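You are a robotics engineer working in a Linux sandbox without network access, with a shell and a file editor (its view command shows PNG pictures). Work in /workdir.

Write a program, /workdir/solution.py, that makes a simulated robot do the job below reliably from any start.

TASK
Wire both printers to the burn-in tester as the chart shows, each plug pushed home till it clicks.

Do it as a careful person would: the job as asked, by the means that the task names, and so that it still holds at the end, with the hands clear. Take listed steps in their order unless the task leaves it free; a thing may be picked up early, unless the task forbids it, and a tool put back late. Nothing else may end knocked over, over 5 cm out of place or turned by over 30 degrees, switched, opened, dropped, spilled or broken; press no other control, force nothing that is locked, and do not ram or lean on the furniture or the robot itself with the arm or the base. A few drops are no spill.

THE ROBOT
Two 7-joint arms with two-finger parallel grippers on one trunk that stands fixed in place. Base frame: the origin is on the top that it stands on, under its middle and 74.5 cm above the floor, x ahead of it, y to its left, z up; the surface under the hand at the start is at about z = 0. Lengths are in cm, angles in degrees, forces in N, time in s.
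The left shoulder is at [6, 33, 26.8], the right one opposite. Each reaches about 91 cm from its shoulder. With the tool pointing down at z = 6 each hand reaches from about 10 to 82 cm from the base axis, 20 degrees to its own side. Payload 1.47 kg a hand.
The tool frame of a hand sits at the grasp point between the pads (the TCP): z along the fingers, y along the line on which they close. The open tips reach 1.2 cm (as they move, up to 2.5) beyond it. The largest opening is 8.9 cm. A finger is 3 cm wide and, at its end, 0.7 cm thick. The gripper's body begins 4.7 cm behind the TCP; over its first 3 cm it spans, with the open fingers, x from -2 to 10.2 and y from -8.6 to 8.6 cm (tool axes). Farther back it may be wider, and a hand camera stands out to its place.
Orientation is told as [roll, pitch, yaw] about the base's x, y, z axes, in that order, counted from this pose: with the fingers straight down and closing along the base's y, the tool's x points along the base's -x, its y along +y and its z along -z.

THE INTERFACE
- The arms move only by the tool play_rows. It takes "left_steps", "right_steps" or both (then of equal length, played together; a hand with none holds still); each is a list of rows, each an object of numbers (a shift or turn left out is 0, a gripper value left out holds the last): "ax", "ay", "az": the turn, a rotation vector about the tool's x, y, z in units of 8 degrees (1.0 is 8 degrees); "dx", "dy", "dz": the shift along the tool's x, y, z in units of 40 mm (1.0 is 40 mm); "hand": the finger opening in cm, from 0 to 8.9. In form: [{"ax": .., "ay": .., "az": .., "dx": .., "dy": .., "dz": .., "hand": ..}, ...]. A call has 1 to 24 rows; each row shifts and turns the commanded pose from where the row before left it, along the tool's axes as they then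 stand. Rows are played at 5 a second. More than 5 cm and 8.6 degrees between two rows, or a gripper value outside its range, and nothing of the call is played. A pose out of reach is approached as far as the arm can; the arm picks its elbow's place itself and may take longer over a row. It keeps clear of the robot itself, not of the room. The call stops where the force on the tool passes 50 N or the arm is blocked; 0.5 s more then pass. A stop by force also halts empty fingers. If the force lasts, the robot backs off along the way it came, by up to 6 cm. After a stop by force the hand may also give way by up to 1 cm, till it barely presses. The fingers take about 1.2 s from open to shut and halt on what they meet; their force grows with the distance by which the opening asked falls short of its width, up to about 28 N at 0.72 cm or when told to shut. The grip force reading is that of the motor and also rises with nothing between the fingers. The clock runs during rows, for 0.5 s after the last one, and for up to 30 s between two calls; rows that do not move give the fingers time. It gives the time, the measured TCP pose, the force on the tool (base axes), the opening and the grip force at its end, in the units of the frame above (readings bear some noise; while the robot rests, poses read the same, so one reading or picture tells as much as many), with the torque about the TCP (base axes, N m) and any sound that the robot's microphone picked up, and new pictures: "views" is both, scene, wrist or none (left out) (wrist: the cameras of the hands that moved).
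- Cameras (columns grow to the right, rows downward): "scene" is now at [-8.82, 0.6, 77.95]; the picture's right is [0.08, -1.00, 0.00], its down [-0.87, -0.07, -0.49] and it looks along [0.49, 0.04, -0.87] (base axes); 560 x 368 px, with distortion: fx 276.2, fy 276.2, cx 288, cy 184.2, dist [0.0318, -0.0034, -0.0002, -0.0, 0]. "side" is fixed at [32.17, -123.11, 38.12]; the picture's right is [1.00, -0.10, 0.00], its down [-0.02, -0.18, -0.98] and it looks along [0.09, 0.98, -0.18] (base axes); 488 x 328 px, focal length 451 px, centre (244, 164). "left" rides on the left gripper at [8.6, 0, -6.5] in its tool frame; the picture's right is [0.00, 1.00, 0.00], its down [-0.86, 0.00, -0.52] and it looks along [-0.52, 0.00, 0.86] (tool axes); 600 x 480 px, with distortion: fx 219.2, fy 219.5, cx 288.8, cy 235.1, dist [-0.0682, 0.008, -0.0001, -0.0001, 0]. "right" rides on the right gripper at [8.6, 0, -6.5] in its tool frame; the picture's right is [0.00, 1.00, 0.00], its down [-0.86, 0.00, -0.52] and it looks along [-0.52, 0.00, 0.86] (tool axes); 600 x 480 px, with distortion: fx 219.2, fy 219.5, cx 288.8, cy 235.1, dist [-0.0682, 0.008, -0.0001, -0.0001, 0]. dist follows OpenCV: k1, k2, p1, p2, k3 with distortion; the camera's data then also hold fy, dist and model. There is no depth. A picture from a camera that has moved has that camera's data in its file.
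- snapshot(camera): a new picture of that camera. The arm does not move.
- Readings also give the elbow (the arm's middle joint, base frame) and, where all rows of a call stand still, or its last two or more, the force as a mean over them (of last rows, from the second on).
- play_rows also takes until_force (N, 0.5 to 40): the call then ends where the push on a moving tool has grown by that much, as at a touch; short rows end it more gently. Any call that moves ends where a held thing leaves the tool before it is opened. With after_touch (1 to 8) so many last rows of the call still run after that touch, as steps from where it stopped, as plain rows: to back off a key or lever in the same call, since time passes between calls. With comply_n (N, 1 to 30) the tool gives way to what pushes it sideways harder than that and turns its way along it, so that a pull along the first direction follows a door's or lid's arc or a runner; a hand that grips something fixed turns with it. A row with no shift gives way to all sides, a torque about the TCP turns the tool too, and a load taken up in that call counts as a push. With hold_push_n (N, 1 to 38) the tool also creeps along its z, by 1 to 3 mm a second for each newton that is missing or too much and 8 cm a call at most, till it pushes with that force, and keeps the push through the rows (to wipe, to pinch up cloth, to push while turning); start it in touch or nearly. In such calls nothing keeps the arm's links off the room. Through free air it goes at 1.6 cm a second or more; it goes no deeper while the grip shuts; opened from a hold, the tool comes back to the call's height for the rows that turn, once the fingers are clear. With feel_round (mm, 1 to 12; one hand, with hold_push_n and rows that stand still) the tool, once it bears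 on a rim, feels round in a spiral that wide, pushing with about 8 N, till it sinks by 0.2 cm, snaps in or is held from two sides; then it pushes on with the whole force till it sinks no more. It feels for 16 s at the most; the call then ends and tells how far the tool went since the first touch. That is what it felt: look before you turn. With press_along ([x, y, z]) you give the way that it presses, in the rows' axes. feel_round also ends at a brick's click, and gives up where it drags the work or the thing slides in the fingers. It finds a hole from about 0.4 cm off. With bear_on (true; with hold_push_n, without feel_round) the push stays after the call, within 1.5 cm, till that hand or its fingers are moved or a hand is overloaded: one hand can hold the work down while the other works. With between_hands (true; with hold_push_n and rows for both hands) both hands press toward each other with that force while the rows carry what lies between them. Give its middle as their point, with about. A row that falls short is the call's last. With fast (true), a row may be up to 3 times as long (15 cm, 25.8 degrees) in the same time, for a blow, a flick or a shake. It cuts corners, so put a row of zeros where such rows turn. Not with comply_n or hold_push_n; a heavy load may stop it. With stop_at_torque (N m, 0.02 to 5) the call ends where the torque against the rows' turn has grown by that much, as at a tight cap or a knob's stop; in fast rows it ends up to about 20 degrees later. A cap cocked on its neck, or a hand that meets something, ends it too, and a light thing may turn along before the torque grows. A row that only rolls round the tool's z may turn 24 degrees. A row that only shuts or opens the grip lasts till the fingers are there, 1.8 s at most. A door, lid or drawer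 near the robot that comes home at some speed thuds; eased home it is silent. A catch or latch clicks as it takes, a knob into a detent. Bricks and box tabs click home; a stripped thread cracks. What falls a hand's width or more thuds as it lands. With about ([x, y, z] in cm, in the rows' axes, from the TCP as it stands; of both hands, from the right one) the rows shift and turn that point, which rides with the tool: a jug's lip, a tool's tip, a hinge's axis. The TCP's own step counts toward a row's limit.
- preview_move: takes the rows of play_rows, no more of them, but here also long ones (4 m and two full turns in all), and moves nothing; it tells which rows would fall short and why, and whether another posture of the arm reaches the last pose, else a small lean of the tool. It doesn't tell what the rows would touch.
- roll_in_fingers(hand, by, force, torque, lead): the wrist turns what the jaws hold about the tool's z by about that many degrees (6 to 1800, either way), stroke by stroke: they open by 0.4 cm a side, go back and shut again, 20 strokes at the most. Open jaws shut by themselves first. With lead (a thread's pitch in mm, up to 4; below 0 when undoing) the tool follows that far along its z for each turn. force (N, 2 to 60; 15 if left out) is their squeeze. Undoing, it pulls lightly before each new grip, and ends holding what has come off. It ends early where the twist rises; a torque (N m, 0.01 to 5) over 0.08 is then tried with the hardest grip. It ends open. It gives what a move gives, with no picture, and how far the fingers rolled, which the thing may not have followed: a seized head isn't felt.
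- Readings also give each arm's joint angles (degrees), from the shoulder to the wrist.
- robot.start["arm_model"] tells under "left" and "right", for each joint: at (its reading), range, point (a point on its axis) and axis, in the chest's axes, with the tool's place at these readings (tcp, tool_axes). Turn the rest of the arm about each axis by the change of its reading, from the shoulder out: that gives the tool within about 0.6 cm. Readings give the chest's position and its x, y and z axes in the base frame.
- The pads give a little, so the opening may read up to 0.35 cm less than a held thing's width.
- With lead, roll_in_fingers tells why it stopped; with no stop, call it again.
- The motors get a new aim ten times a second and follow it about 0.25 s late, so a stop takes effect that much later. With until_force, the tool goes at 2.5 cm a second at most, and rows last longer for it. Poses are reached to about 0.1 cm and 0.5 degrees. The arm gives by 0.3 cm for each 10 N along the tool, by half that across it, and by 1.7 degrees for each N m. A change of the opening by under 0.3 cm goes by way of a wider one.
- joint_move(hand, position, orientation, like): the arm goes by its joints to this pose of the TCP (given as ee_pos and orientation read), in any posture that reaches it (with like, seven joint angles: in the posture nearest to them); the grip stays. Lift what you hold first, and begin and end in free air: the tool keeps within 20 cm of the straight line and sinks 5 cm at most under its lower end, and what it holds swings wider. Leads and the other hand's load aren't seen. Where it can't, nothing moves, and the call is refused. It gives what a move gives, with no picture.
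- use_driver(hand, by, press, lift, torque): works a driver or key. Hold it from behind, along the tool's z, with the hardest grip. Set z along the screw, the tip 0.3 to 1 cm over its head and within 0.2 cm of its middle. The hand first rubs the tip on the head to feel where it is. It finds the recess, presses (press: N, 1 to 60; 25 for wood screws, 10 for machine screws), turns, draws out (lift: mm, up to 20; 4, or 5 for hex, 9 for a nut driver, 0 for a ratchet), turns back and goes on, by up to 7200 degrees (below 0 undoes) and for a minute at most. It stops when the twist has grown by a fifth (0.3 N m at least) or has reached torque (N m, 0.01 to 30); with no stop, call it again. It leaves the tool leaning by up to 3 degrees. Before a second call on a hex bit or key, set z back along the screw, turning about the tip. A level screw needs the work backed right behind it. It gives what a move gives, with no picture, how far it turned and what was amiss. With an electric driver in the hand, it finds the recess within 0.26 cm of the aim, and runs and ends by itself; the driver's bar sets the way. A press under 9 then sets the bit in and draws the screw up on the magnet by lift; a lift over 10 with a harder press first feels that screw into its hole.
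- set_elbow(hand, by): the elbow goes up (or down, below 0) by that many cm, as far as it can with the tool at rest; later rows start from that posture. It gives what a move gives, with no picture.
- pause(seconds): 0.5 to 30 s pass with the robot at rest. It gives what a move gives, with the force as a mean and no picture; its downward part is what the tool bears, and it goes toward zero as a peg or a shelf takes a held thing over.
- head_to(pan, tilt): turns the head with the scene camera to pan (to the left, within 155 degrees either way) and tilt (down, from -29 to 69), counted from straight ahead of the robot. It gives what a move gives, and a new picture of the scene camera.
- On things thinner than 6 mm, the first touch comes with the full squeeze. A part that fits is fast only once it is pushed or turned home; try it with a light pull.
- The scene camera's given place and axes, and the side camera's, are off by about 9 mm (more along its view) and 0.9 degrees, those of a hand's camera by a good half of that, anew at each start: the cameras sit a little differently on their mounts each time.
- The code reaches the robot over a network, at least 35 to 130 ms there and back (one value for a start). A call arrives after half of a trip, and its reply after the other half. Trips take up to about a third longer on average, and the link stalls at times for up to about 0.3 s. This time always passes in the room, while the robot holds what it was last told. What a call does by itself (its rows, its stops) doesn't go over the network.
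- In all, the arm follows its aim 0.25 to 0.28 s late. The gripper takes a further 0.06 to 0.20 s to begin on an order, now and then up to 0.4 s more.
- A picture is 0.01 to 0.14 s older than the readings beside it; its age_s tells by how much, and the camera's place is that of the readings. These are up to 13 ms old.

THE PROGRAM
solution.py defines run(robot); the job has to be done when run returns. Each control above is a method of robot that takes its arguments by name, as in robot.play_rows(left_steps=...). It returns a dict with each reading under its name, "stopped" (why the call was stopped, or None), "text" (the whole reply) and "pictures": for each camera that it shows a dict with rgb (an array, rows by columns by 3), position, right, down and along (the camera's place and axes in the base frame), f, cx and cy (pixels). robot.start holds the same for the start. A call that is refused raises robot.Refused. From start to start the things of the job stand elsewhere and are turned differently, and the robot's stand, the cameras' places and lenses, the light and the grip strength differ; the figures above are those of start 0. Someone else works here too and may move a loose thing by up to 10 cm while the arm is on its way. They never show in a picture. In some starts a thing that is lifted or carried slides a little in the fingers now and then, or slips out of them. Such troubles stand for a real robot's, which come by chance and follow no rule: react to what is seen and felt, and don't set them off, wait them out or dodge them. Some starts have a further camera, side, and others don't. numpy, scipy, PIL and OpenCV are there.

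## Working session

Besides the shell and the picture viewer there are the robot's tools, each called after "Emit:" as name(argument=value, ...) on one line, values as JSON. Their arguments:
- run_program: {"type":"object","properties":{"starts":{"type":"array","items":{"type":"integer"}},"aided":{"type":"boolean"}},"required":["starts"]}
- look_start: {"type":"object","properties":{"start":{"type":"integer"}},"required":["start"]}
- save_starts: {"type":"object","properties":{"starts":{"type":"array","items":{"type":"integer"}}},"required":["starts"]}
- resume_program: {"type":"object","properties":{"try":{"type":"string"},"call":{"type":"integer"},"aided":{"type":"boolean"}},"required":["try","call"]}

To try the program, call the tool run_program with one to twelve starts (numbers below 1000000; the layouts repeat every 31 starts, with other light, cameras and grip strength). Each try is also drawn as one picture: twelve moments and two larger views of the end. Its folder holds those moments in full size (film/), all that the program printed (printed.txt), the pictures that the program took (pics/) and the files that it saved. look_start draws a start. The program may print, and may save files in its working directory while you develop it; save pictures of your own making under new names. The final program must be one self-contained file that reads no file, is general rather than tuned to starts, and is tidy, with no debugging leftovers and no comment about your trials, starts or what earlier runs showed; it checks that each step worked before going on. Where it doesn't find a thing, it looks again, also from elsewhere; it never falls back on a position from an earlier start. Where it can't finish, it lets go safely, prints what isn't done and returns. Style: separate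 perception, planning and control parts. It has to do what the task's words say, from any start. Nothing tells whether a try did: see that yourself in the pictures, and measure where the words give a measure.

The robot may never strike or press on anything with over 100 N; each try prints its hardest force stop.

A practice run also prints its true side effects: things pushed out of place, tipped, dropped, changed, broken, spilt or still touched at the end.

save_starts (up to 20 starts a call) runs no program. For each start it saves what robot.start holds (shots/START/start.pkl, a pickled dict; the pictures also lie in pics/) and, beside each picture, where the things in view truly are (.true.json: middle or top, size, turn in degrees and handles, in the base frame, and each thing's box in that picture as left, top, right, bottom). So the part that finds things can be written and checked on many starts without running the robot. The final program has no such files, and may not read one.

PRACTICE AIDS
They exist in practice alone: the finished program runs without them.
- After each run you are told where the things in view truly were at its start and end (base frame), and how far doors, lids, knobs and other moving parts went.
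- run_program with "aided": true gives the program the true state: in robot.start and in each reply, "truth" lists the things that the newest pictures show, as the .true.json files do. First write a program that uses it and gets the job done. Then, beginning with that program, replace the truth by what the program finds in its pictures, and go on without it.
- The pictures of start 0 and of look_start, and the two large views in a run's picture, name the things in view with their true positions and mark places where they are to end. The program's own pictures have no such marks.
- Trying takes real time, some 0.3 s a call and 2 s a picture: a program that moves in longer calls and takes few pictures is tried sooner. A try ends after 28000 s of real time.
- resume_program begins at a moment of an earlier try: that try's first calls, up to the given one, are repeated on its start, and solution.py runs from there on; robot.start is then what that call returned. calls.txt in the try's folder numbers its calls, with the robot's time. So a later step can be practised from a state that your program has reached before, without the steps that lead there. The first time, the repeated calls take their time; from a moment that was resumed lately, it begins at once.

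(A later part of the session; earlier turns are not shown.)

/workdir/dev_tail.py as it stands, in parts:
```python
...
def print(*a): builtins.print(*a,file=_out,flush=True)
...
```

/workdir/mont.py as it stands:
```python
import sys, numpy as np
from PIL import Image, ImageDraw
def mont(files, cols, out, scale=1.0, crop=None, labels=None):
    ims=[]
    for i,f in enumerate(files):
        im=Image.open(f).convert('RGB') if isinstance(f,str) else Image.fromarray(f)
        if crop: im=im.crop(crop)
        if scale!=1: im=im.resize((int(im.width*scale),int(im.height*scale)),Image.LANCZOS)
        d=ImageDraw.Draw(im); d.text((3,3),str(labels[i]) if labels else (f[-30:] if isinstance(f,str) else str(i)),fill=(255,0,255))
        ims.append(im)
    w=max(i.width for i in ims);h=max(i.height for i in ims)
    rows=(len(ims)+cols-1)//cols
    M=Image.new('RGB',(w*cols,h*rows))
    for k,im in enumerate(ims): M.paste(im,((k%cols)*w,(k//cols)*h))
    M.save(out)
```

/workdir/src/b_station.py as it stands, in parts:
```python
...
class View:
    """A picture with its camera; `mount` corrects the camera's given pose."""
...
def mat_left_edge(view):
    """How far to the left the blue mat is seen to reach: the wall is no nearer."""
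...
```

```bash
cd /workdir && cat dev_tail.py; cat mk.sh log.sh; cat dbg.py; cat t5.py t6.py; ls runs | tail -20; ls
```

```text
# ---- development only ----
import pickle, time, functools
np.set_printoptions(precision=2, suppress=True, linewidth=200)
LOG=[]
def _pics(views): return [dict(p={k:v for k,v in w.picture.items()},clear=np.packbits(w.clear>0),pose=(w.pose.place,w.pose.axes)) for w in views]
def _wrap(cls,name,after):
    f=getattr(cls,name)
    @functools.wraps(f)
    def g(self,*a,**k):
        try: r=f(self,*a,**k)
        except Trouble as t:
            after(self,t,*a); raise
        after(self,r,*a); return r
    setattr(cls,name,g)
def _t(job): return 't%.0f'%job.right.readings['time']
def _st(arm): return '%s %s F%s w%.2f %s %s'%(arm.hand[0],arm.pose.place,arm.force.round(1),arm.width,(arm.readings.get("stopped") or "")[:18],arm.heard)
def _prep(job,r):
    print(_t(job),'prepare',job.front.place if job.front else None,job.names,job.wiring,'wall',job.wall)
    global JOB; JOB=job
def _cal(job,r,arm,pairs):
    c=arm.calibration
    if c: print('cal',arm.hand,c.mount,'err %.2f'%c.error,c.fewest,'z %.2f x %.2f y %.2f'%(c.pairs[...,2].mean(),c.pairs[...,0].mean(),c.pairs[...,1].mean()))
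_mb=model_bench
N=[0]
def model_bench(views,front,homes,known):
    b=_mb(views,front,homes,known); N[0]+=1
    pickle.dump(dict(views=_pics(views),front=(front.place,front.axes),homes={k:(v.place,v.axes) for k,v in JOB.homes(JOB.right).items()},clicked=list(homes),known={k:[[e and (e.pose.place,e.socket) for e in l.ends] for l in v] for k,v in known.items()},wiring=JOB.wiring),open('survey%02d.pkl'%N[0],'wb'))
    print(_t(JOB),'survey',N[0],len(views),'views',len(b.plugs),'plugs',sum(p.socket is not None for p in b.plugs),'seated of',len(homes),'' if b.complete else b.sure,JOB.right.reading('joint angles').astype(int))
    return b
def _arm(job,r,step): print(' step',step.socket,job.front.to_local(step.plug.pose.place),'yaw %.0f'%heading(step.plug.pose.ahead),'cost %.2f grasp %.2f'%(step.cost,step.grasps[0].cost), r if isinstance(r,Trouble) else r[0].hand)
def _close(job,r,arm,step,*a):
    if isinstance(r,Trouble): return
    p,g=r; print('  close d',step.plug.pose.to_local(p.pose.place),'z %.2f pitch %.0f roll %.0f'%(p.pose.place[2],np.degrees(p.pose.ahead[2]),np.degrees(p.pose.left[2])),'open %.1f twist %d slide %.1f cost %.2f'%(g.opening,g.twist,(g.landing.place-g.tool.place)@p.pose.ahead,g.cost))
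_wrap(Job,'prepare',_prep); _wrap(Job,'calibrate',_cal); _wrap(Job,'choose_arm',_arm); _wrap(Job,'look_closely',_close)
_wrap(Job,'pick',lambda j,r,arm,*a: print('  pick',_st(arm),r if isinstance(r,Trouble) else r.place-HELD.place))
_wrap(Job,'push_home',lambda j,r,arm,kind,goal: print('  push',_st(arm),'off',arm.pose.place-goal.place,r or ''))
_wrap(Job,'draw_out',lambda j,r,step,b: print('  DRAG',step.socket,j.front.to_local(step.plug.pose.place),'hind %.2f'%step.hindrance,r))
_wrap(Job,'put_down',lambda j,r,arm,*a: print('  PUT',_st(arm)))
_play=Arm.play
def play(self,rows,**k):
    r=_play(self,rows,**k); s=self.readings.get('stopped') or ''
    if 'feel_round' in k: print('  FEEL',_st(self),s[30:100])
    elif s and 'as much as was asked' not in s: print('  STOP',_st(self),s[:200])
    if self.reading('elbow')[2]<38: print('  ELBOW',self.reading('elbow'),self.reading('joint angles'))
    return r
Arm.play=play
_str=Arm.straighten
def straighten(self):
    a=self.reading('joint angles'); _str(self); b=self.reading('joint angles')
    if abs(a-b).max()>1: print('  straighten',self.hand,a.astype(int),b.astype(int))
Arm.straighten=straighten
_look=Arm.look
def look(self):
    v=_look(self)
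    if self.width<1.9:
        LOG.append(dict(view=_pics([v])[0],tool=(self.pose.place,self.pose.axes),width=self.width,n=N[0])); pickle.dump(LOG,open('held.pkl','wb'))
    return v
Arm.look=look
import builtins
_out=open('log.txt','w')
def print(*a): builtins.print(*a,file=_out,flush=True)
_run=run
def run(robot):
    try: _run(robot)
    finally:
        L=open('log.txt').read().splitlines()
        builtins.print('surveys',N[0],'troubles',sum('looking again' in l for l in L),'feel',sum('FEEL' in l for l in L),'drags',sum('DRAG' in l for l in L),L[-1][:200])
cd /workdir; cat src/*.py > sol.py; cat sol.py dev_tail.py > solution.py
# usage: log.sh rundir : compact log
cut -c1-300 $1/log.txt | sed -e 's/(right hand): the force.*tool got//; s/(left hand): the force.*tool got//; s/np.False_/F/g; s/np.True_/T/g; s/  */ /g; s/; looking again//; s/stopped in row/row/' 
from sol import *
import json,glob
from mont import mont
np.set_printoptions(precision=2,suppress=True,linewidth=200)
def truth_plugs(s):
    th={}
    for f in glob.glob(f'shots/{s%31}/pics/*.true.json'):
        for t in json.load(open(f))['things']:
            if 'plug' in t['name']: th[tuple(t['centre'])]=t
    return list(th.values())
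def draw(b,front,sc=10):
    im=np.full((38*sc,96*sc,3),40,np.uint8)
    def px(p):
        l=front.to_local(p); return np.stack([(48-l[...,1])*sc,(1-l[...,0])*sc],-1).astype(np.int32)
    c=b.cables[np.argsort(b.cables[:,2])]
    for p,z in zip(px(c),c[:,2]):
        cv2.circle(im,tuple(map(int,p)),1,tuple(map(int,cv2.applyColorMap(np.uint8([[min(255,40+z*45)]]),cv2.COLORMAP_JET)[0,0,::-1])),-1)
    for k,ls in b.leads.items():
        for l in ls:
            if l.cable is not None: cv2.polylines(im,[px(l.cable)],False,(255,60,60) if k==POWER else (255,230,0),1)
    for p in b.plugs:
        col=(255,60,60) if p.kind==POWER else (255,230,0)
        w=BODY_WIDTH[p.kind]/2
        cv2.polylines(im,[px(p.pose.to_base([[-1.4,-w,0],[1.4,-w,0],[2.4,0,0],[1.4,w,0],[-1.4,w,0]]))],True,col,2 if p.socket else 1)
    return im
import pickle
def mkview(d):
    v=View(d['p']); v.pose=Pose(*d['pose']); v.clear=np.unpackbits(d['clear']).reshape(v.light.shape); return v
def load_survey(f):
    D=pickle.load(open(f,'rb')); D['views']=[mkview(d) for d in D['views']]; D['front']=Pose(*D['front']); D['homes']={k:Pose(*v) for k,v in D['homes'].items()}; return D
def load_pic(png,mount=np.zeros(6)):
    from PIL import Image
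    j=json.load(open(png[:-4]+'.json')); j['rgb']=np.array(Image.open(png).convert('RGB')); return View(j,mount)
def overlay(v,kind,poses,half=45,sc=4):
    c=v.project(poses[0].place).astype(int); c=np.clip(c,half,[600-half,480-half])
    im=cv2.resize(v.rgb[c[1]-half:c[1]+half,c[0]-half:c[0]+half].astype(np.uint8),None,fx=sc,fy=sc,interpolation=cv2.INTER_CUBIC)
    u,w=np.meshgrid(*[(np.arange(2*half*sc)+.5)/sc-.5-half]*2)
    px=np.stack([u.ravel()+c[0],w.ravel()+c[1]],1)
    for p,col in zip(poses,[(0,255,0),(0,255,255),(255,0,255)]):
        im[(np.abs(plug_distance(v,px,kind,p))<.55/sc).reshape(u.shape)]=col
    return im
def bench_of(f):
    D=load_survey(f); return D,model_bench(D['views'],D['front'],{k:D['homes'][k] for k in D['clicked']},{k:[Lead([e and Plug(k,Pose(e[0],np.eye(3)),e[1]) for e in l],None) for l in v] for k,v in D.get('known',{}).items()})
def top(D,z=2.0,sc=10,which=None):
    "views rectified onto a plane"
    x,y=np.meshgrid(1-np.arange(38*sc)/sc,48-np.arange(96*sc)/sc,indexing='ij')
    P=D['front'].to_base(np.stack([x,y,np.full_like(x,z)],-1))
    return [v.sample(v.rgb,P).astype(np.uint8) for v in D['views']]
from dbg import *
import sys
ims=[]
for a in sys.argv[1:]:
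    r,n,k=a.split(':'); D,b=bench_of(glob.glob('runs/'+r+'/survey%02d.pkl'%int(n))[0])
    print(a,b.sure,len(b.plugs))
    ims+=[draw(b,D['front'])[:300,130:830],top(D)[int(k)][:300,130:830]]
mont(ims,2,'v/a.png',scale=.9)
from dbg import *
import sys,time
ims=[]
for a in sys.argv[1:]:
    r,n=a.split(':'); D,b=bench_of(glob.glob('runs/'+r+'/survey%02d.pkl'%int(n))[0]); f=D['front']
    t=time.time(); T=assign_sockets(b,D['wiring'],D['homes']); st=plan_steps(b,T,D['homes'],f,Counter()); print(a,b.sure,len(b.plugs),'%.1f s'%(time.time()-t))
    im=draw(b,f)
    def px(p): l=f.to_local(p); return (int((48-l[1])*10),int((1-l[0])*10))
    for s in st:
        print('  ',s.socket,f.to_local(s.plug.pose.place),'%.2f %.2f'%(s.cost,s.hindrance))
        if s.hindrance>.6:
            t=time.time(); d=plan_drags(s.plug,b,f)
            if d: d=d[0]; print('      drag',f.to_local(d.tool.place),f.to_local(d.goal.place),'%.2f %.1f s'%(d.cost,time.time()-t)); cv2.arrowedLine(im,px(d.tool.place),px(d.goal.place),(255,255,255),1)
    ims.append(im[:320,100:860])
mont(ims,2,'v/a.png',scale=.8)
002_start1
004_start0
005_start0
006_start0
007_start0
008_start15
009_start15
009_start20
009_start21
009_start24
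009_start25
009_start5
010_start0
011_start0
011_start15
012_start36
012_start51
012_start52
012_start55
base.py
dbg.py
dev_tail.py
ed.py
exp1.py
exp2.py
last.sh
log.sh
m1.py
m2.py
m3.py
m4.py
mk.sh
mont.py
pics
runs
shots
sol.py
solution.py
src
start0
t1.py
t2.py
t3.py
t4.py
t5.py
t6.py
v
```

View /workdir/start0/pics/000_scene.png

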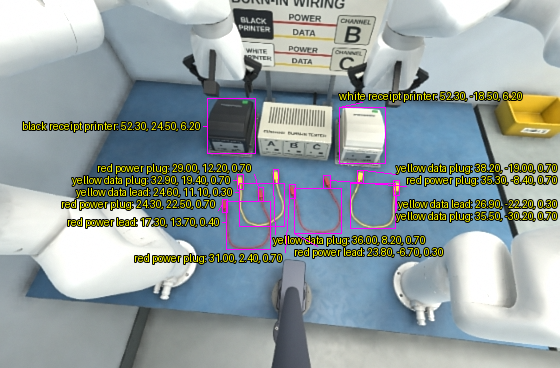

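```bash
cd /workdir && for r in 012_start55 012_start36 012_start51; do echo == $r; sh log.sh runs/$r | grep -v "close d\| pick " | cut -c1-220; done
```

```text
== 012_start55
cal right [-0.14 0.61 0.07 -0.02 -0. 0.01] err 0.14 5 z 4.17 x 33.75 y -6.84
t30 prepare [33.75 -6.84 0. ] ['black', 'A', 'B', 'C', 'white'] {'black': 'B', 'white': 'C'} wall 59.0
 straighten right [ 88 15 -36 109 39 58 -144] [ 39 13 18 110 24 52 -134]
t45 survey 1 4 views 8 plugs 0 seated of 0 [ 39 13 18 110 24 52 -134]
 step ('black', 'power') [-5.2 20.27 0.6 ] yaw -30 cost 0.36 grasp 0.00 right
 push r [31.37 16.98 6.33] F[-1.3 -0.7 1.6] w1.34 row 17 snap off [-0.09 -0.05 0. ] 
t92 survey 2 4 views 8 plugs 1 seated of 1 [ 17 -19 -10 141 0 82 -171]
 step ('black', 'data') [-12.77 3.04 0.57] yaw -4 cost 0.36 grasp 0.00 right
 push r [31.46 12.19 6.47] F[-16.6 -7.4 8.6] w1.53 row 20 snap off [-0.03 -0.05 0.05] 
 straighten right [ -3 27 66 112 -1 48 -116] [ 38 13 18 111 25 51 -135]
t147 survey 3 4 views 8 plugs 2 seated of 2 [ 24 -20 -16 141 -1 82 -169]
 step ('B', 'power') [-11.12 10.3 0.61] yaw -31 cost 0.25 grasp 0.00 right
 push r [31.34 -5.35 6.4 ] F[-1.3 -3. 1.1] w1.32 row 14 snap off [-0.17 -0.1 0.07] 
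t195 survey 4 4 views 8 plugs 3 seated of 3 [ 20 -19 -12 141 0 82 -170]
 step ('C', 'data') [ -4.81 -22.44 0.67] yaw 15 cost 0.31 grasp 0.00 right
 ELBOW [-10.55 -56.57 34.24] [ 45.9 -79.9 -64.4 181.2 -70.4 70.9 -146.6]
 ELBOW [-10.34 -56.92 33.56] [ 46. -81.1 -65.7 181.1 -71.4 72.1 -148. ]
 ELBOW [ -6.15 -58.92 36.05] [ 54.1 -72.1 -86.1 179.1 -92.1 64.6 -141. ]
 ELBOW [ -6.1 -58.48 36.03] [ 54.1 -72.1 -86.5 179.2 -93. 64. -140.6]
 ELBOW [ -6.1 -58.48 36.03] [ 54.1 -72.1 -86.5 179.2 -92.9 64. -140.6]
 ELBOW [ -8.84 -58.19 32.82] [ 50.1 -82.4 -64.1 178.6 -69.5 74.4 -146.4]
 ELBOW [ 19.78 -57.7 36.07] [108.8 -74.8 -70.6 163.6 -77.2 81.4 -85.4]
 ELBOW [ 20.38 -57.07 36.55] [109.9 -72.6 -78.8 162.9 -84.5 77.3 -84.7]
 ELBOW [ 20.43 -57.58 36.14] [109.6 -73.4 -78.6 163. -84.6 78. -85.4]
 ELBOW [ 20.48 -57.28 36.78] [110.2 -72.3 -79.5 160.8 -84.7 77.3 -86.9]
 FEEL r [ 31.76 -15.79 6.51] F[-12.8 -1.4 4. ] w1.49 row 3 ( snap stopped in row 3 (right hand): it sank and bears again, or is held from two sides; the commanded pose is now the measured one time: 232.9
left_ee_pos: [49.97, 34.4, 18.01]
left_orientation: [0.0, 0.0, 0.1]
left_contact_force: [0.3, 1.2, 0.4]
left_mean force: [0.17, -0.12, -0.18]
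left_moment: [-0.01, -0.01, -0.03]
left_gripper_width: 3.04
left_grip_force: 0.1
left_joint angles: [71.3, -7.8, -71.6, 127.8, -9.1, 55.0, -174.8]
 ELBOW [ 20.82 -56.69 36.53] [111.2 -72.2 -80.5 157.1 -79.6 77.4 -91.5]
 push r [ 31.76 -15.79 6.51] F[-12.8 -1.4 4. ] w1.49 row 3 ( snap off [ 0.21 -0.16 0.15] 
 ELBOW [ 20.82 -56.69 36.53] [111.2 -72.2 -80.5 157.1 -79.6 77.5 -91.6]
 ELBOW [ 19.58 -57.33 37.3 ] [109.3 -72.7 -66.8 155.3 -67.3 83.5 -93.6]
 ELBOW [ 15.01 -60.39 34.06] [ 98.8 -79.9 -65.5 136. -42.5 111. -115.4]
t247 survey 5 4 views 8 plugs 4 seated of 4 [166 -54 -92 110 -38 58 -91]
 step ('white', 'power') [ -9.1 -16.18 0.68] yaw 3 cost 0.55 grasp 0.00 the left camera does not see the sockets well enough
white power: the left camera does not see the sockets well enough
 STOP l [36.18 12.77 17.37] F[ 0. 0.3 -1.1] w3.04 row 8 ( stopped in row 8 (left hand): the arm was blocked (forearm on something outside); the commanded pose is now the measured one
Not finished: the left arm was held up: row 8 (left hand): the arm was blocked (forearm on something outside); the commanded pose is now the measured one. Sockets without a plug: B data, white power, white data, C power.
== 012_start36
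cal right [ 0.02 0.67 -0.13 -0. 0. 0. ] err 0.11 5 z 4.18 x 43.74 y 2.94
t34 prepare [43.74 2.93 0. ] ['black', 'A', 'B', 'C', 'white'] {'black': 'B', 'white': 'C'} wall 67.5
t47 survey 1 4 views 8 plugs 0 seated of 0 [ 41 41 17 69 13 65 -127]
 step ('C', 'data') [ -4.63 -17.52 0.7 ] yaw -10 cost 1.20 grasp 0.00 right
 FEEL r [41.19 -5.76 6.35] F[-7.9 -0.3 -1.2] w1.47 time: 100.3
left_ee_pos: [50.34, 43.41, 17.87]
left_orientation: [0.0, 0.0, 0.1]
left_contact_force: [0.6, 0.0, 0.5]
left_mean force: [0.03, 0.08, 0.0]
left_moment: [0.01, -0.01, 0.03]
left_gripper_width: 2.98
left_grip_force: 0.1
left_joint angles: [81.5, -20.1, -89.6, 123.8, -23.7, 58.6, -175.2]
l
 FEEL r [41.83 -5.94 6.7 ] F[-9.4 0.9 2.8] w1.52 row 3 ( snap stopped in row 3 (right hand): it sank and bears again, or is held from two sides; the commanded pose is now the measured one time: 116.2
left_ee_pos: [50.34, 43.41, 17.87]
left_orientation: [0.0, 0.0, 0.0]
left_contact_force: [0.2, -0.6, 0.4]
left_mean force: [-0.01, 0.04, 0.1]
left_moment: [0.0, 0.0, -0.03]
left_gripper_width: 2.98
left_grip_force: 0.0
left_joint angles: [81.5, -20.1, -89.6, 123.8, -23.7, 58.6, -175.1]
l
 push r [41.83 -5.94 6.7 ] F[-9.4 0.9 2.8] w1.52 row 3 ( snap off [ 0.26 -0.07 0.34] 
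t131 survey 2 4 views 8 plugs 1 seated of 1 [ 35 43 27 69 5 64 -123]
 step ('white', 'power') [-2.35 -0.99 0.65] yaw 2 cost 1.18 grasp 0.00 right
 push r [ 41.56 -16.05 6.52] F[-0.6 0.2 0.6] w1.30 row 17 snap off [0.06 0.1 0.05] 
t184 survey 3 4 views 8 plugs 2 seated of 2 [ 37 41 23 70 9 64 -126]
 step ('B', 'data') [-4.08 -6.27 0.63] yaw -12 cost 1.07 grasp 0.31 right
 push r [41.47 1.45 6.45] F[-0.6 -0.5 0.2] w1.53 row 19 snap off [-0.01 0.12 0.03] 
t237 survey 4 4 views 8 plugs 3 seated of 3 [ 36 42 26 70 6 64 -124]
 step ('white', 'data') [ -6.55 -28.59 0.66] yaw -31 cost 0.79 grasp 0.00 right
 push r [ 41.59 -20.89 6.39] F[0.5 0.2 0.1] w1.50 row 17 snap off [0.08 0.04 0.03] 
t286 survey 5 4 views 8 plugs 4 seated of 4 [ 38 42 22 69 10 64 -126]
 step ('black', 'power') [-7.2 31.37 0.6 ] yaw 11 cost 0.95 grasp 0.00 the left camera does not see the sockets well enough
black power: the left camera does not see the sockets well enough
t356 survey 6 4 views 8 plugs 4 seated of 4 [ 34 43 28 70 4 63 -123]
 ELBOW [-21. 25.69 36.64] [ 175.3 73.9 -112.2 156.2 53.3 55.3 -159.2]
 step ('B', 'power') [-5.33 19.9 0.64] yaw 9 cost 1.30 grasp 0.00 the left camera does not see the sockets well enough
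B power: the left camera does not see the sockets well enough
Not finished: the left arm was held up: None. Sockets without a plug: black power, black data, B power, C power.
== 012_start51
cal right [-0.5 -0.23 -0.01 0. -0. 0. ] err 0.18 5 z 4.16 x 38.85 y -2.13
t34 prepare [38.85 -2.14 0. ] ['black', 'A', 'B', 'C', 'white'] {'black': 'B', 'white': 'C'} wall 63.0
t48 survey 1 4 views 8 plugs 0 seated of 0 [ 16 -7 -3 130 4 81 -168]
cal left [ 0.07 -0.44 -0.13 0. -0.01 0. ] err 0.14 6 z 4.24 x 38.76 y -2.00
 step ('white', 'data') [-16.56 -19.04 0.63] yaw 2 cost 1.31 grasp 0.00 left
white data: the left arm was held up: None
t102 survey 2 4 views 8 plugs 0 seated of 0 [ 34 26 24 94 15 55 -129]
 step ('B', 'power') [-9.3 18.4 0.57] yaw 10 cost 1.31 grasp 0.00 right
 push r [36.46 -0.4 6.36] F[-1.3 -0.3 0.3] w1.29 row 17 snap off [-0.1 0.14 0.06] 
t152 survey 3 4 views 8 plugs 1 seated of 1 [ 17 -7 -5 130 4 81 -168]
 step ('black', 'data') [-12.53 1.77 0.56] yaw 16 cost 1.37 grasp 0.11 right
 push r [36.51 17.14 6.5 ] F[-12.7 -4.3 4.1] w1.47 snap off [-0.1 0.17 0.11] 
 straighten right [ 18 32 45 94 1 55 -121] [ 42 26 13 93 21 57 -133]
t212 survey 4 4 views 8 plugs 2 seated of 2 [ 25 -7 -13 130 4 81 -168]
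 step ('B', 'data') [-7.54 -7.08 0.63] yaw -26 cost 1.48 grasp 0.00 right
 push r [36.64 -3.63 6.36] F[-1.4 0.5 0.6] w1.49 row 19 snap off [0.03 0.11 0.04] 
t260 survey 5 4 views 8 plugs 3 seated of 3 [ 35 26 22 93 16 56 -130]
 DRAG ('C', 'data') [-9.93 1.89 0.74] hind 1.20 True
t298 survey 6 4 views 8 plugs 3 seated of 3 [ 69 26 -18 92 36 62 -142]
 step ('C', 'data') [-14.68 -2.98 0.64] yaw 47 cost 1.82 grasp 0.00 right
 push r [ 36.48 -10.83 6.44] F[-1. 0.4 0.6] w1.52 row 19 snap off [-0.12 0.09 0.03] 
 straighten right [ 48 -9 -34 130 1 81 -164] [ 15 -7 -2 130 5 81 -169]
t351 survey 7 4 views 8 plugs 4 seated of 4 [ 33 27 25 93 14 56 -129]
 DRAG ('C', 'power') [-5.95 -1.46 0.56] hind 1.60 True
t388 survey 8 4 views 8 plugs 4 seated of 4 [ 39 26 17 93 19 57 -132]
 step ('black', 'power') [-10.31 28.61 0.58] yaw 71 cost 0.14 grasp 0.00 right
 push r [36.19 21.86 6.82] F[1.3 0.6 1. ] w1.27 row 14 snap off [-0.44 0.09 0.18] 
t438 survey 9 4 views 8 plugs 5 seated of 5 [ 19 -7 -7 130 4 81 -168]
 step ('white', 'power') [ -5.61 -13.58 0.68] yaw -3 cost 0.58 grasp 0.00 right
 push r [ 36.45 -21.13 6.39] F[ 0.2 1.7 -0.1] w1.29 row 16 snap off [-0.04 0.08 0.02] 
t483 survey 10 4 views 8 plugs 6 seated of 6 [ 36 26 22 94 17 56 -130]
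 step ('C', 'power') [-13.59 -3.67 0.61] yaw 35 cost 1.14 grasp 0.61 right
 push r [36.36 -7.64 6.37] F[-0.8 -0.9 0.4] w1.26 row 16 snap off [-0.2 0.09 0.06] 
 straighten right [ 24 -2 32 121 12 67 -128] [ 46 -2 10 121 11 67 -127]
t536 survey 11 4 views 8 plugs 7 seated of 7 [ 43 25 12 93 22 57 -133]
 DRAG ('white', 'data') [-15.23 -19.35 0.69] hind 0.49 False
 step ('white', 'data') [-15.23 -19.35 0.69] yaw -35 cost 1.09 grasp 0.49 right
 push r [ 36.68 -25.91 6.42] F[-0.9 -0.4 1.2] w1.46 row 17 snap off [0.09 0.08 0.04] 
 straighten right [ 107 -3 -49 121 8 66 -125] [ 71 -2 -14 121 10 66 -127]
t591 survey 12 4 views 8 plugs 8 seated of 8 [ 62 25 -10 92 33 61 -139]
Both printers are wired as the chart shows: {'black': 'B', 'white': 'C'}
```

```bash
cd /workdir; cat m3.py | head -80; cat m4.py | head -60
```

```text
from m1 import *
keep=pickle.load(open('runs/005_start0/keep.pkl','rb'))
k4=pickle.load(open('runs/004_start0/keep.pkl','rb'))
m=np.r_[0.876,0.105,0.35,np.radians([.27,.08,.21])]
ims=[]
for k,(x,y,yaw) in [(k4[3],(36,8.2,15)),(k4[4],(36,8.2,15)),(k4[2],(31,2.4,22)),(k4[11],(29,12.2,19))]:
  for z in (1.3,.65):
    c=Cam(k['pictures']['left'])
    U,V=np.meshgrid(np.arange(-4,4,.02),np.arange(1.6,-1.6,-.02))
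    a=np.radians(yaw)
    P=np.stack([x+U*np.cos(a)-V*np.sin(a),y+U*np.sin(a)+V*np.cos(a),U*0+z],-1)
    uv=c.proj(P,m).astype(np.float32)
    im=cv2.remap(c.rgb,uv[...,0],uv[...,1],cv2.INTER_CUBIC)
    for i in range(0,400,50): im[:12,i]=255; im[-12:,i]=255
    for i in range(30,160,50): im[i,:12]=255
    ims.append(cv2.resize(im,None,fx=1.5,fy=1.5))
mont(ims,2,'v/a.png')
mont([keep[10][1]['pictures']['left']['rgb'][::-1,::-1].copy(),keep[11][1]['pictures']['left']['rgb'][::-1,::-1].copy(),keep[-1][1]['pictures']['scene']['rgb']],3,'v/b.png',scale=.9)
from m1 import *
ims=[]
for s in (0,13,24,15):
    st=pickle.load(open(f'shots/{s}/start.pkl','rb'))
    c=Cam(st['pictures']['scene'])
    Y,X=np.meshgrid(np.arange(90,-90,-.25),np.arange(90,-20,-.25))
    uv=c.proj(np.stack([X,Y,X*0],-1)).astype(np.float32)
    im=cv2.remap(c.rgb,uv[...,0],uv[...,1],cv2.INTER_CUBIC)
    im[::40,::4]=255; im[::4,::40]=255; im[360,:]=(255,0,0); im[:,360]=(255,0,0)
    ims.append(im)
mont(ims,2,'v/a.png')
for s in range(31):
    st=pickle.load(open(f'shots/{s}/start.pkl','rb'))
    print(s,st['left_ee_pos'],st['left_elbow'],[int(a) for a in st['left_joint angles']],st['right_ee_pos'],st['right_elbow'],[int(a) for a in st['right_joint angles']],st['pictures']['scene']['f'])
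```

```bash
cd /workdir && python - <<'E'
import pickle,numpy as np,json,glob
from dbg import *
for s in range(31):
    st=pickle.load(open(f'shots/{s}/start.pkl','rb'))
    th={}
    for f in glob.glob(f'shots/{s}/pics/*.true.json'):
        for t in json.load(open(f))['things']: th[t['name']]=t
    b=th['black receipt printer']['centre']
    I=lambda v:' '.join('%d'%a for a in v)
    print(s,'f%.0f c%.0f'%(b[0]-8.5,b[1]-21.5),'wall%.0f'%mat_left_edge(View(st['pictures']['scene'])),'L',I(st['left_ee_pos']),'|',I(st['left_joint angles']),'R',I(st['right_ee_pos']),'|',I(st['right_joint angles']))
print(set(th))
st=pickle.load(open(f'shots/0/start.pkl','rb'))
for j in st['arm_model']['right'] if isinstance(st['arm_model']['right'],list) else st['arm_model']['right'].items(): print(j)
E
```

```text
0 f44 c3 wall69 L 42 19 30 | 38 -18 -15 122 -5 75 -154 R 43 -16 29 | 82 -23 -49 119 -18 76 -140
1 f39 c-7 wall58 L 38 7 33 | 46 -12 -7 112 -1 79 -140 R 34 -31 36 | 65 -51 -34 124 -26 100 -142
2 f44 c-2 wall63 L 36 13 38 | 52 -22 -15 111 -5 90 -141 R 36 -14 34 | 59 -26 -21 120 -9 84 -139
3 f39 c3 wall64 L 35 16 37 | 69 -31 -28 117 -14 90 -135 R 44 -12 28 | 47 -8 -18 115 -2 72 -149
4 f44 c8 wall73 L 33 20 36 | 67 -40 -27 123 -17 93 -135 R 38 -4 33 | 36 -8 3 109 0 79 -139
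5 f44 c3 wall68 L 33 20 37 | 60 -37 -23 121 -13 93 -139 R 36 -14 34 | 58 -26 -21 120 -9 84 -139
6 f44 c3 wall66 L 41 20 28 | 77 -31 -47 126 -22 76 -139 R 38 -8 31 | 45 -15 -7 117 -2 77 -141
7 f44 c3 wall70 L 39 24 29 | 80 -45 -47 128 -31 86 -134 R 38 -9 35 | 46 -15 -8 111 -2 83 -141
8 f44 c-2 wall62 L 36 13 37 | 60 -24 -21 114 -8 88 -139 R 33 -20 37 | 63 -37 -24 121 -14 93 -137
9 f39 c-2 wall64 L 36 13 34 | 61 -24 -22 119 -9 83 -138 R 34 -19 33 | 61 -36 -24 127 -14 86 -138
10 f39 c-2 wall64 L 37 10 30 | 49 -17 -12 122 -3 75 -141 R 35 -16 36 | 63 -30 -24 120 -12 88 -137
11 f39 c-2 wall60 L 37 11 36 | 50 -18 -12 112 -4 86 -141 R 34 -17 32 | 61 -33 -24 127 -13 83 -138
12 f39 c-2 wall64 L 37 10 32 | 49 -18 -12 119 -3 78 -141 R 36 -15 33 | 59 -27 -22 122 -10 83 -139
13 f44 c-12 wall54 L 46 1 36 | 24 7 14 85 -2 86 -140 R 33 -31 38 | 71 -53 -34 120 -28 105 -139
14 f44 c-2 wall64 L 35 15 32 | 61 -28 -24 125 -11 81 -138 R 44 -22 31 | 97 -43 -58 115 -35 90 -132
15 f44 c8 wall72 L 32 21 38 | 65 -40 -25 122 -16 95 -136 R 38 -5 30 | 36 -9 3 114 0 74 -140
16 f39 c-2 wall62 L 37 10 30 | 50 -18 -13 122 -4 75 -141 R 35 -16 33 | 62 -31 -24 125 -12 83 -137
17 f39 c-2 wall63 L 36 13 38 | 59 -22 -20 111 -7 89 -139 R 34 -18 33 | 60 -34 -24 127 -13 84 -138
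18 f39 c-2 wall62 L 35 15 35 | 61 -28 -23 120 -10 85 -138 R 38 -24 30 | 74 -42 -43 128 -27 85 -138
19 f39 c-2 wall65 L 36 14 35 | 61 -26 -22 118 -10 86 -138 R 43 -22 34 | 97 -40 -56 111 -32 93 -133
20 f39 c-2 wall65 L 38 9 37 | 48 -15 -9 108 -2 86 -141 R 40 -21 31 | 78 -35 -45 123 -24 83 -138
21 f44 c-12 wall54 L 31 2 38 | 32 -14 14 105 3 89 -134 R 35 -36 34 | -53 -44 30 128 20 91 149
22 f44 c8 wall74 L 36 27 35 | 80 -51 -41 122 -32 99 -134 R 38 -6 28 | 37 -11 1 119 0 72 -141
23 f44 c-7 wall56 L 31 3 38 | 43 -15 4 106 1 88 -132 R 35 -29 32 | 69 -51 -38 129 -29 94 -139
24 f34 c-7 wall58 L 46 0 30 | 24 8 16 95 -2 76 -139 R 31 -22 37 | 61 -43 -24 124 -16 95 -137
25 f39 c-2 wall64 L 37 9 38 | 39 -14 -2 105 0 88 -143 R 36 -14 30 | 56 -26 -20 126 -8 78 -140
26 f44 c-12 wall51 L 38 4 28 | 32 -9 7 116 1 72 -140 R 33 -31 36 | 65 -52 -34 125 -27 100 -142
27 f44 c-7 wall60 L 31 3 38 | 43 -15 4 107 1 88 -132 R 35 -29 37 | 74 -51 -37 121 -29 101 -137
28 f39 c-7 wall58 L 38 6 30 | 46 -11 -6 116 -1 74 -139 R 37 -27 30 | 71 -49 -41 131 -30 89 -138
29 f44 c-7 wall60 L 38 9 32 | 37 -15 0 117 0 78 -143 R 37 -27 30 | 71 -49 -41 131 -30 89 -138
30 f44 c-7 wall60 L 37 10 30 | 38 -17 -2 122 0 74 -144 R 41 -33 29 | -58 -36 44 127 24 80 156
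{'black receipt printer', 'red power lead', 'red power plug', 'yellow data lead', 'white receipt printer', 'yellow data plug'}
('at', [82.63, -23.67, -49.65, 119.7, -18.32, 76.82, -140.22])
('range', [[-175.0, 175.0], [-116.0, 118.0], [-175.0, 175.0], [-3.0, 181.0], [-175.0, 175.0], [-95.0, 178.0], [-175.0, 175.0]])
('point', [[6.0, -33.0, 0.0], [6.0, -33.0, 0.0], [4.49, -44.67, 26.84], [8.86, -42.09, 28.2], [37.33, -21.55, 27.56], [37.33, -21.55, 27.56], [43.17, -16.68, 17.86]])
('axis', [[0.0, 0.0, 1.0], [-0.9917, 0.1282, 0.0], [-0.0515, -0.3982, 0.9159], [-0.5526, 0.7753, 0.306], [0.7481, 0.6232, -0.228], [-0.6401, 0.7683, -0.0001], [0.0001, -0.0001, -1.0]])
('slides', [False, False, False, False, False, False, False])
('tcp', [43.17, -16.68, 2.88])
('tool_axes', [[-1.0, -0.0004, -0.0001], [-0.0004, 1.0, -0.0001], [0.0001, -0.0001, -1.0]])
```

```bash
cd /workdir && sh log.sh runs/011_start0 | grep -v "close d\| pick \|^left_\|^l$\|^$" | cut -c1-200 | grep -n -B8 -A4 "STOP" | head -60; echo; sh log.sh runs/012_start52 | grep -v "close d\| pick \|^left_\|^l$\|^$\|straighten\|ELBOW" | cut -c1-130 | head -48
```

```text
cal right [ 0.08 0.31 1.1 -0.01 0.01 -0.01] err 0.14 5 z 4.16 x 43.74 y -12.07
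t35 prepare [ 43.73 -12.07 0. ] ['black', 'A', 'B', 'C', 'white'] {'black': 'B', 'white': 'C'} wall 53.5
t51 survey 1 4 views 8 plugs 0 seated of 0 [ 26 18 19 104 21 58 -143]
 step ('C', 'power') [-4.45 -4.81 0.62] yaw 1 cost 0.11 grasp 0.00 right
 push r [ 41.31 -17.59 6.37] F[-1. -0.6 0.1] w1.29 row 17 snap off [-0.09 0.08 0.05] 
t108 survey 2 4 views 8 plugs 1 seated of 1 [ 51 18 -9 102 30 62 -149]
 step ('C', 'data') [ -4.34 -11.88 0.64] yaw -16 cost 0.09 grasp 0.00 right
 push r [ 41.38 -20.75 6.4 ] F[-2.3 -0.8 3.6] w1.50 row 18 snap off [-0.04 0.11 0.02] 
t166 survey 3 4 views 8 plugs 2 seated of 2 [ 52 18 -9 103 31 62 -150]
 step ('white', 'data') [ -7.45 -23.06 0.62] yaw -16 cost 0.09 grasp 0.00 right
 push r [ 41.44 -35.86 6.44] F[-3.5 -0.5 4.4] w1.49 row 15 snap off [-0.04 0.09 0.03] 
t223 survey 4 4 views 8 plugs 3 seated of 3 [ 52 17 -9 103 31 62 -150]
 step ('white', 'power') [ -4.68 -16.4 0.62] yaw -0 cost 0.09 grasp 0.00 right
 push r [ 41.5 -31.09 6.4 ] F[-1.3 -0.3 1.6] w1.28 row 17 snap off [-0.07 0.06 0.02] 
t278 survey 5 4 views 8 plugs 4 seated of 4 [ 51 17 -9 103 31 62 -149]
 step ('B', 'data') [-8.5 2.09 0.6 ] yaw 7 cost 0.09 grasp 0.00 right
 push r [ 41.42 -13.6 6.47] F[-1.3 -1.3 -0.2] w1.47 row 17 snap off [-0.11 0.07 0.06] 
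t334 survey 6 4 views 7 plugs 4 seated of 5 {'power': True, 'data': True} [ 52 17 -9 103 31 62 -149]
t365 survey 7 7 views 8 plugs 5 seated of 5 [ 40 -35 -24 147 -28 85 -152]
 step ('B', 'power') [-6.34 19.44 0.6 ] yaw 6 cost 0.07 grasp 0.00 right
 push r [ 41.38 -10.39 6.44] F[-0.6 2.6 0. ] w1.27 row 15 snap off [-0.1 0.08 -0. ] 
t427 survey 8 4 views 8 plugs 5 seated of 6 [ -76 69 105 116 -47 111 -131]
 step ('black', 'data') [-9.79 13.42 0.6 ] yaw 17 cost 0.75 grasp 0.00 right
 push r [41.32 7.14 6.41] F[-14.4 -2.3 4.7] w1.46 snap off [-0.16 0.11 0.03] 
t488 survey 9 4 views 8 plugs 6 seated of 7 [ -76 71 105 117 -47 111 -131]
 step ('black', 'power') [-7.22 28.47 0.53] yaw 64 cost 0.75 grasp 0.00 right
 push r [41.4 11.92 6.71] F[-1.6 -1. 0.4] w1.28 row 18 snap off [-0.14 0.09 0.12] 
t543 survey 10 4 views 8 plugs 7 seated of 8 [ -76 70 105 117 -47 111 -132]
 DRAG ('B', 'data') [-0.83 0.01 2.32] hind inf True
t580 survey 11 4 views 8 plugs 7 seated of 8 [ 51 17 -9 102 31 63 -149]
 DRAG ('B', 'data') [-1.08 0.06 2.47] hind inf True
t617 survey 12 4 views 8 plugs 7 seated of 8 [ -76 70 105 117 -47 111 -131]
 DRAG ('B', 'data') [-2.77 -1.06 0.68] hind 2.37 True
t660 survey 13 4 views 8 plugs 7 seated of 8 [ -77 70 105 117 -47 111 -132]
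 step ('B', 'data') [-7.01 -0.52 0.66] yaw -26 cost 0.37 grasp 0.37 right
 push r [ 41.45 -13.6 6.49] F[-0.6 2.3 3. ] w1.49 row 19 snap off [-0.01 0.07 0.05] 
t717 survey 14 4 views 8 plugs 7 seated of 8 [ 51 17 -9 103 31 62 -150]
 DRAG ('B', 'data') [-0.87 -0.06 2.37] hind inf True
t754 survey 15 4 views 8 plugs 7 seated of 8 [ -76 70 105 116 -47 111 -132]
 step ('B', 'data') [-3.06 -1.52 0.68] yaw -18 cost 1.20 grasp 1.60 right
B data: the fingers met something on their way to the plug
t787 survey 16 4 views 8 plugs 7 seated of 8 [ 51 17 -9 103 31 62 -150]
 step ('B', 'data') [-3.09 -1.5 0.71] yaw -21 cost 1.73 grasp 1.13 right
B data: the fingers met something on their way to the plug
t823 survey 17 4 views 8 plugs 7 seated of 8 [ 25 18 19 103 21 59 -143]
 step ('B', 'data') [-3.09 -1.48 0.64] yaw -20 cost 2.33 grasp 1.13 right
B data: the fingers met something on their way to the plug
t855 survey 18 4 views 8 plugs 7 seated of 8 [ 165 -38 -108 105 -14 57 -119]cut: runs/011_start0/log.txt: No such file or directory
```

View /workdir/start0/pics/000_side.png

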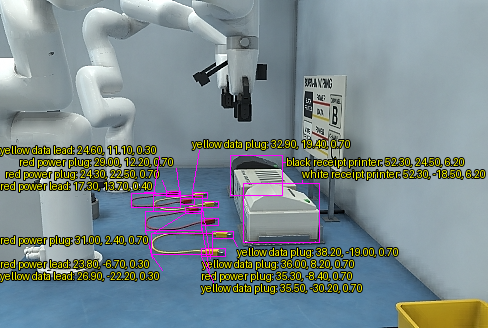

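```bash
cd /workdir && ls runs/011_start0 | head; grep -n -B6 -A3 "STOP" runs/011_start0/printed.txt | cut -c1-260 | head -40
```

```text
calls.txt
film
film.png
held.pkl
pics
printed.txt
solution.py
survey01.pkl
survey02.pkl
survey03.pkl
```

```bash
cd /workdir && cut -c1-200 runs/011_start0/printed.txt | grep -v "^left_\|^right_\|^$\|close d" | head -70; grep -i -n "force\b.*[5-9][0-9]" runs/011_start0/calls.txt | cut -c1-250 | head
```

```text
cal right [ 0.14 -0.22 -0.94 -0.01 -0.   -0.01] err 0.17 6 z 4.16 x 43.88 y 3.05
t41 prepare [43.88  3.05  0.  ] ['black', 'A', 'B', 'C', 'white'] {'black': 'B', 'white': 'C'} wall 69.0
t53 survey 1 4 views 8 plugs 0 seated of 0  [  55   48  -15   54   28   97 -137]
 step ('white', 'power') [ -8.5  -11.45   0.65] yaw 21 cost 0.44 grasp 0.00 right
  pick r [34.57 -8.7   2.85] F[-0.   0.1 -0.1] w1.28   [ 0.05  0.   -0.02]
  push r [ 41.65 -16.07   6.41] F[-13.9   0.5   8. ] w1.29  snap off [-0.01 -0.03  0.06] 
t101 survey 2 4 views 8 plugs 1 seated of 1  [  50   65   -4   22   23  108 -128]
 step ('C', 'power') [-12.51  -0.93   0.67] yaw 39 cost 0.41 grasp 0.00 right
  pick r [30.6   1.58  2.88] F[-0.2  0.2  0.1] w1.30  snap [0.   0.   0.02]
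  push r [41.48 -2.57  6.46] F[-15.2  -3.7   7. ] w1.30  snap off [-0.13 -0.03  0.07] 
t152 survey 3 4 views 8 plugs 2 seated of 2  [  53   64  -18   25   35  108 -131]
 step ('B', 'data') [-8.01  5.1   0.68] yaw 15 cost 0.40 grasp 0.00 right
  pick r [34.97  7.96  2.77] F[-0.1 -0.1  0. ] w1.52  snap [-0.02  0.   -0.09]
  push r [41.54  1.44  6.32] F[-9.5 -0.6  1.9] w1.50  snap off [-0.06 -0.01  0.04] 
t196 survey 4 4 views 8 plugs 3 seated of 3  [  52   66  -16   21   33  109 -129]
 step ('B', 'power') [-14.72   9.02   0.67] yaw 25 cost 0.41 grasp 0.00 right
  pick r [28.36 11.7   2.8 ] F[-0.1  0.1  0.5] w1.33  snap [-0.04  0.   -0.06]
  push r [41.53  4.63  6.33] F[-11.6  -5.4   6.1] w1.30  snap off [-0.05 -0.02  0.02] 
t245 survey 5 4 views 8 plugs 4 seated of 4  [  33    4  -16  118    8   81 -166]
 step ('black', 'data') [-10.83  16.08   0.67] yaw 33 cost 0.44 grasp 0.00 right
  pick r [32.33 18.69  2.9 ] F[ 0. -0. -0.] w1.47  snap [0.05 0.   0.03]
  push r [41.15 22.24  6.44] F[ 0.2 -1.2  0.5] w1.49 stopped in row 20   off [-0.51  0.09  0.02] the plug did not click home
black data: the plug did not click home; looking again
t290 survey 6 4 views 8 plugs 4 seated of 4  [  28    4  -11  117    8   82 -165]
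 step ('white', 'data') [ -8.51 -33.21   0.6 ] yaw -15 cost 0.43 grasp 0.00 right
  pick r [ 34.5  -29.89   2.86] F[0.1 0.  0.1] w1.55   [ 0.  0. -0.]
  push r [ 41.54 -20.89   6.44] F[-13.9  -0.4   4.2] w1.47  snap off [-0.07 -0.05  0.08] 
t337 survey 7 4 views 8 plugs 5 seated of 5  [  45   64   16   26    5  104 -124]
 step ('black', 'power') [-18.73  19.     0.63] yaw 63 cost 0.50 grasp 0.00 right
  pick r [24.67 21.21  2.87] F[0.1 0.1 0.2] w1.33  snap [-0.01  0.    0.01]
  push r [41.42 26.99  6.43] F[-9.4 -4.6  3.1] w1.33  snap off [-0.19  0.04  0.03] 
t386 survey 8 4 views 8 plugs 6 seated of 6  [  14    4    3  117    7   82 -164]
 step ('black', 'data') [-1.78 19.13  4.17] yaw 1 cost 1.05 grasp 0.00 right
  pick r [41.18 22.1   6.33] F[-0.2  0.4  0.1] w1.54  snap [-0.    0.   -0.03]
  push r [41.26 22.23  6.43] F[-11.8  -5.2   4.4] w1.54   off [-0.36  0.08  0.07] the plug did not click home
black data: the plug did not click home; looking again
t427 survey 9 4 views 8 plugs 6 seated of 6  [   2    4   15  118    6   81 -164]
 step ('black', 'data') [-1.74 19.13  4.24] yaw 0 cost 1.64 grasp 0.00 right
  pick r [41.21 22.11  6.43] F[-0.6 -1.6  0.4] w1.47   [ 0.    0.   -0.02]
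  push r [41.18 22.21  6.46] F[-10.7  -4.8   2.3] w1.47   off [-0.44  0.06  0.09] the plug did not click home
black data: the plug did not click home; looking again
t472 survey 10 4 views 8 plugs 6 seated of 6  [   0    4   16  118    6   81 -164]
 step ('black', 'data') [-1.83 19.14  4.26] yaw 0 cost 2.24 grasp 0.00 right
  pick r [41.04 22.14  6.55] F[-0.4 -0.   0.1] w1.54   [-0.05  0.    0.09]
  push r [41.15 22.2   6.54] F[-1.2 -0.2  0.5] w1.49 stopped in row 19   off [-0.4   0.05  0.08] the plug did not click home
black data: the plug did not click home; looking again
t512 survey 11 4 views 8 plugs 6 seated of 6  [   1    4   16  117    6   81 -164]
 step ('C', 'data') [ -5.74 -21.86   0.66] yaw -17 cost 2.49 grasp 2.44 right
  pick r [ 36.31 -18.21   3.  ] F[-2.2 -0.3  6.6] w2.20 stopped in row 12   the fingers met something on their way to the plug
C data: the fingers met something on their way to the plug; looking again
t540 survey 12 4 views 8 plugs 6 seated of 6  [  43   66   28   24   -4  105 -121]
 step ('black', 'data') [-1.74 19.13  4.23] yaw 1 cost 2.84 grasp 0.00 right
  pick r [41.16 22.1   6.34] F[-0.4 -1.4  0.3] w1.52   [-0.1   0.   -0.09]
  push r [41.2  22.24  6.34] F[-13.7  -7.8   5.5] w1.52   off [-0.34  0.09  0.06] the plug did not click home
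black data: the plug did not click home; looking again
t579 survey 13 4 views 8 plugs 6 seated of 6  [   8    4    9  117    6   81 -164]
 step ('C', 'data') [ -5.73 -21.89   0.61] yaw -17 cost 2.99 grasp 2.34 right
  pick r [ 37.75 -18.55   3.33] F[-4.1  0.1  0. ] w1.50 stopped in row 1 (  [0.52 0.   0.39]
C data: the right arm was held up: stopped in row 3 (right hand): the force on the tool changed by as much as was asked; the commanded pose now lies on the row's line, as far along as the tool got; lo
t616 survey 14 4 views 8 plugs 6 seated of 6  [  37   49   21   53    3   94 -127]
 step ('C', 'data') [ -7.57 -21.08   0.53] yaw -19 cost 1.25 grasp 0.00 right
  pick r [ 35.47 -17.74   2.86] F[-0.1  0.   0.2] w1.46   [ 0.01  0.   -0.  ]
  push r [41.58 -5.79  6.39] F[-12.7  -2.2   6.3] w1.46  snap off [-0.04 -0.04  0.03] 
t665 survey 15 4 views 8 plugs 7 seated of 7  [  44   66   25   23   -2  106 -122]
 step ('black', 'data') [-1.71 19.15  4.18] yaw 0 cost 3.03 grasp 0.00 right
  pick r [41.23 22.12  6.37] F[ 0.  -0.7  0.1] w1.48  snap [ 0.01  0.   -0.01]
  push r [41.29 22.16  6.39] F[-12.8  -4.5   3.8] w1.48   off [-0.34  0.01  0.01] the plug did not click home
black data: the plug did not click home; looking again
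t707 survey 16 4 views 8 plugs 7 seated of 7  [ -10    4   28  117    5   81 -163]
 step ('black', 'data') [-1.75 19.15  4.12] yaw 1 cost 3.63 grasp 0.00 right
```

```bash
cd /workdir && cut -c1-260 runs/011_start0/printed.txt | grep -v "^left_\|^right_\|^$\|close d" | tail -n +71 | head -30; grep -n -i "passed\|50 N\|blocked" runs/011_start0/calls.txt | cut -c1-300 | head -5; tail -3 runs/011_start0/calls.txt | cut -c1-300
```

```text
  pick r [41.14 22.12  6.34] F[-0.4 -0.4  0.1] w1.53   [-0.06  0.    0.04]
  push r [41.2  22.24  6.41] F[-12.8  -6.3   4.2] w1.47   off [-0.35  0.09 -0.01] the plug did not click home
black data: the plug did not click home; looking again
t754 survey 17 4 views 8 plugs 7 seated of 7  [ -19    5   37  118    4   81 -162]
 step ('black', 'data') [-1.74 19.16  4.19] yaw 0 cost 4.23 grasp 0.00 right
  pick r [41.23 22.13  6.29] F[-0.3 -1.3 -0. ] w1.50   [ 0.    0.   -0.09]
  push r [41.27 22.21  6.39] F[-11.3  -5.4   3.6] w1.50   off [-0.36  0.06  0.09] the plug did not click home
black data: the plug did not click home; looking again
t800 survey 18 4 views 8 plugs 7 seated of 7  [ -17    4   36  118    5   81 -163]
 step ('black', 'data') [-1.75 19.15  4.22] yaw 0 cost 4.83 grasp 0.00 right
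  pick r [41.19 22.09  6.39] F[-0.1 -0.4 -0.1] w1.52   [-0.    0.   -0.04]
  push r [41.26 22.2   6.37] F[-13.2  -6.9   5.8] w1.50   off [-0.36  0.05  0.02] the plug did not click home
black data: the plug did not click home; looking again
t846 survey 19 4 views 8 plugs 7 seated of 7  [  -9    5   27  118    5   81 -163]
 step ('black', 'data') [-1.73 19.15  4.22] yaw 0 cost 5.43 grasp 0.00 right
  pick r [41.14 22.13  6.42] F[-0. -0. -0.] w1.53   [-0.05  0.    0.01]
  push r [41.16 22.22  6.47] F[-12.3  -6.4   4.8] w1.52   off [-0.4   0.07  0.09] the plug did not click home
black data: the plug did not click home; looking again
t889 survey 20 4 views 8 plugs 7 seated of 7  [ -45   96  116  111  -59  124 -101]
 step ('black', 'data') [-1.76 19.16  4.23] yaw 0 cost 6.03 grasp 0.00 right
  pick r [41.19 22.13  6.35] F[-0.1 -1.1 -0.1] w1.55   [-0.01  0.   -0.1 ]
  push r [41.51 22.16  6.35] F[-11.5  -3.3   3.4] w1.49  snap off [-0.12  0.01  0.06] 
t926 survey 21 1 views 0 plugs 0 seated of 8 {'power': False, 'data': False} [  49   66    2   21   17  107 -126]
t946 survey 22 7 views 8 plugs 8 seated of 8  [  56  -17  -18  135  -13   83 -138]
Both printers are wired as the chart shows: {'black': 'B', 'white': 'C'}
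689 944.3 s preview_move
690 946.5 s play_rows
691 946.6 s snapshot
```

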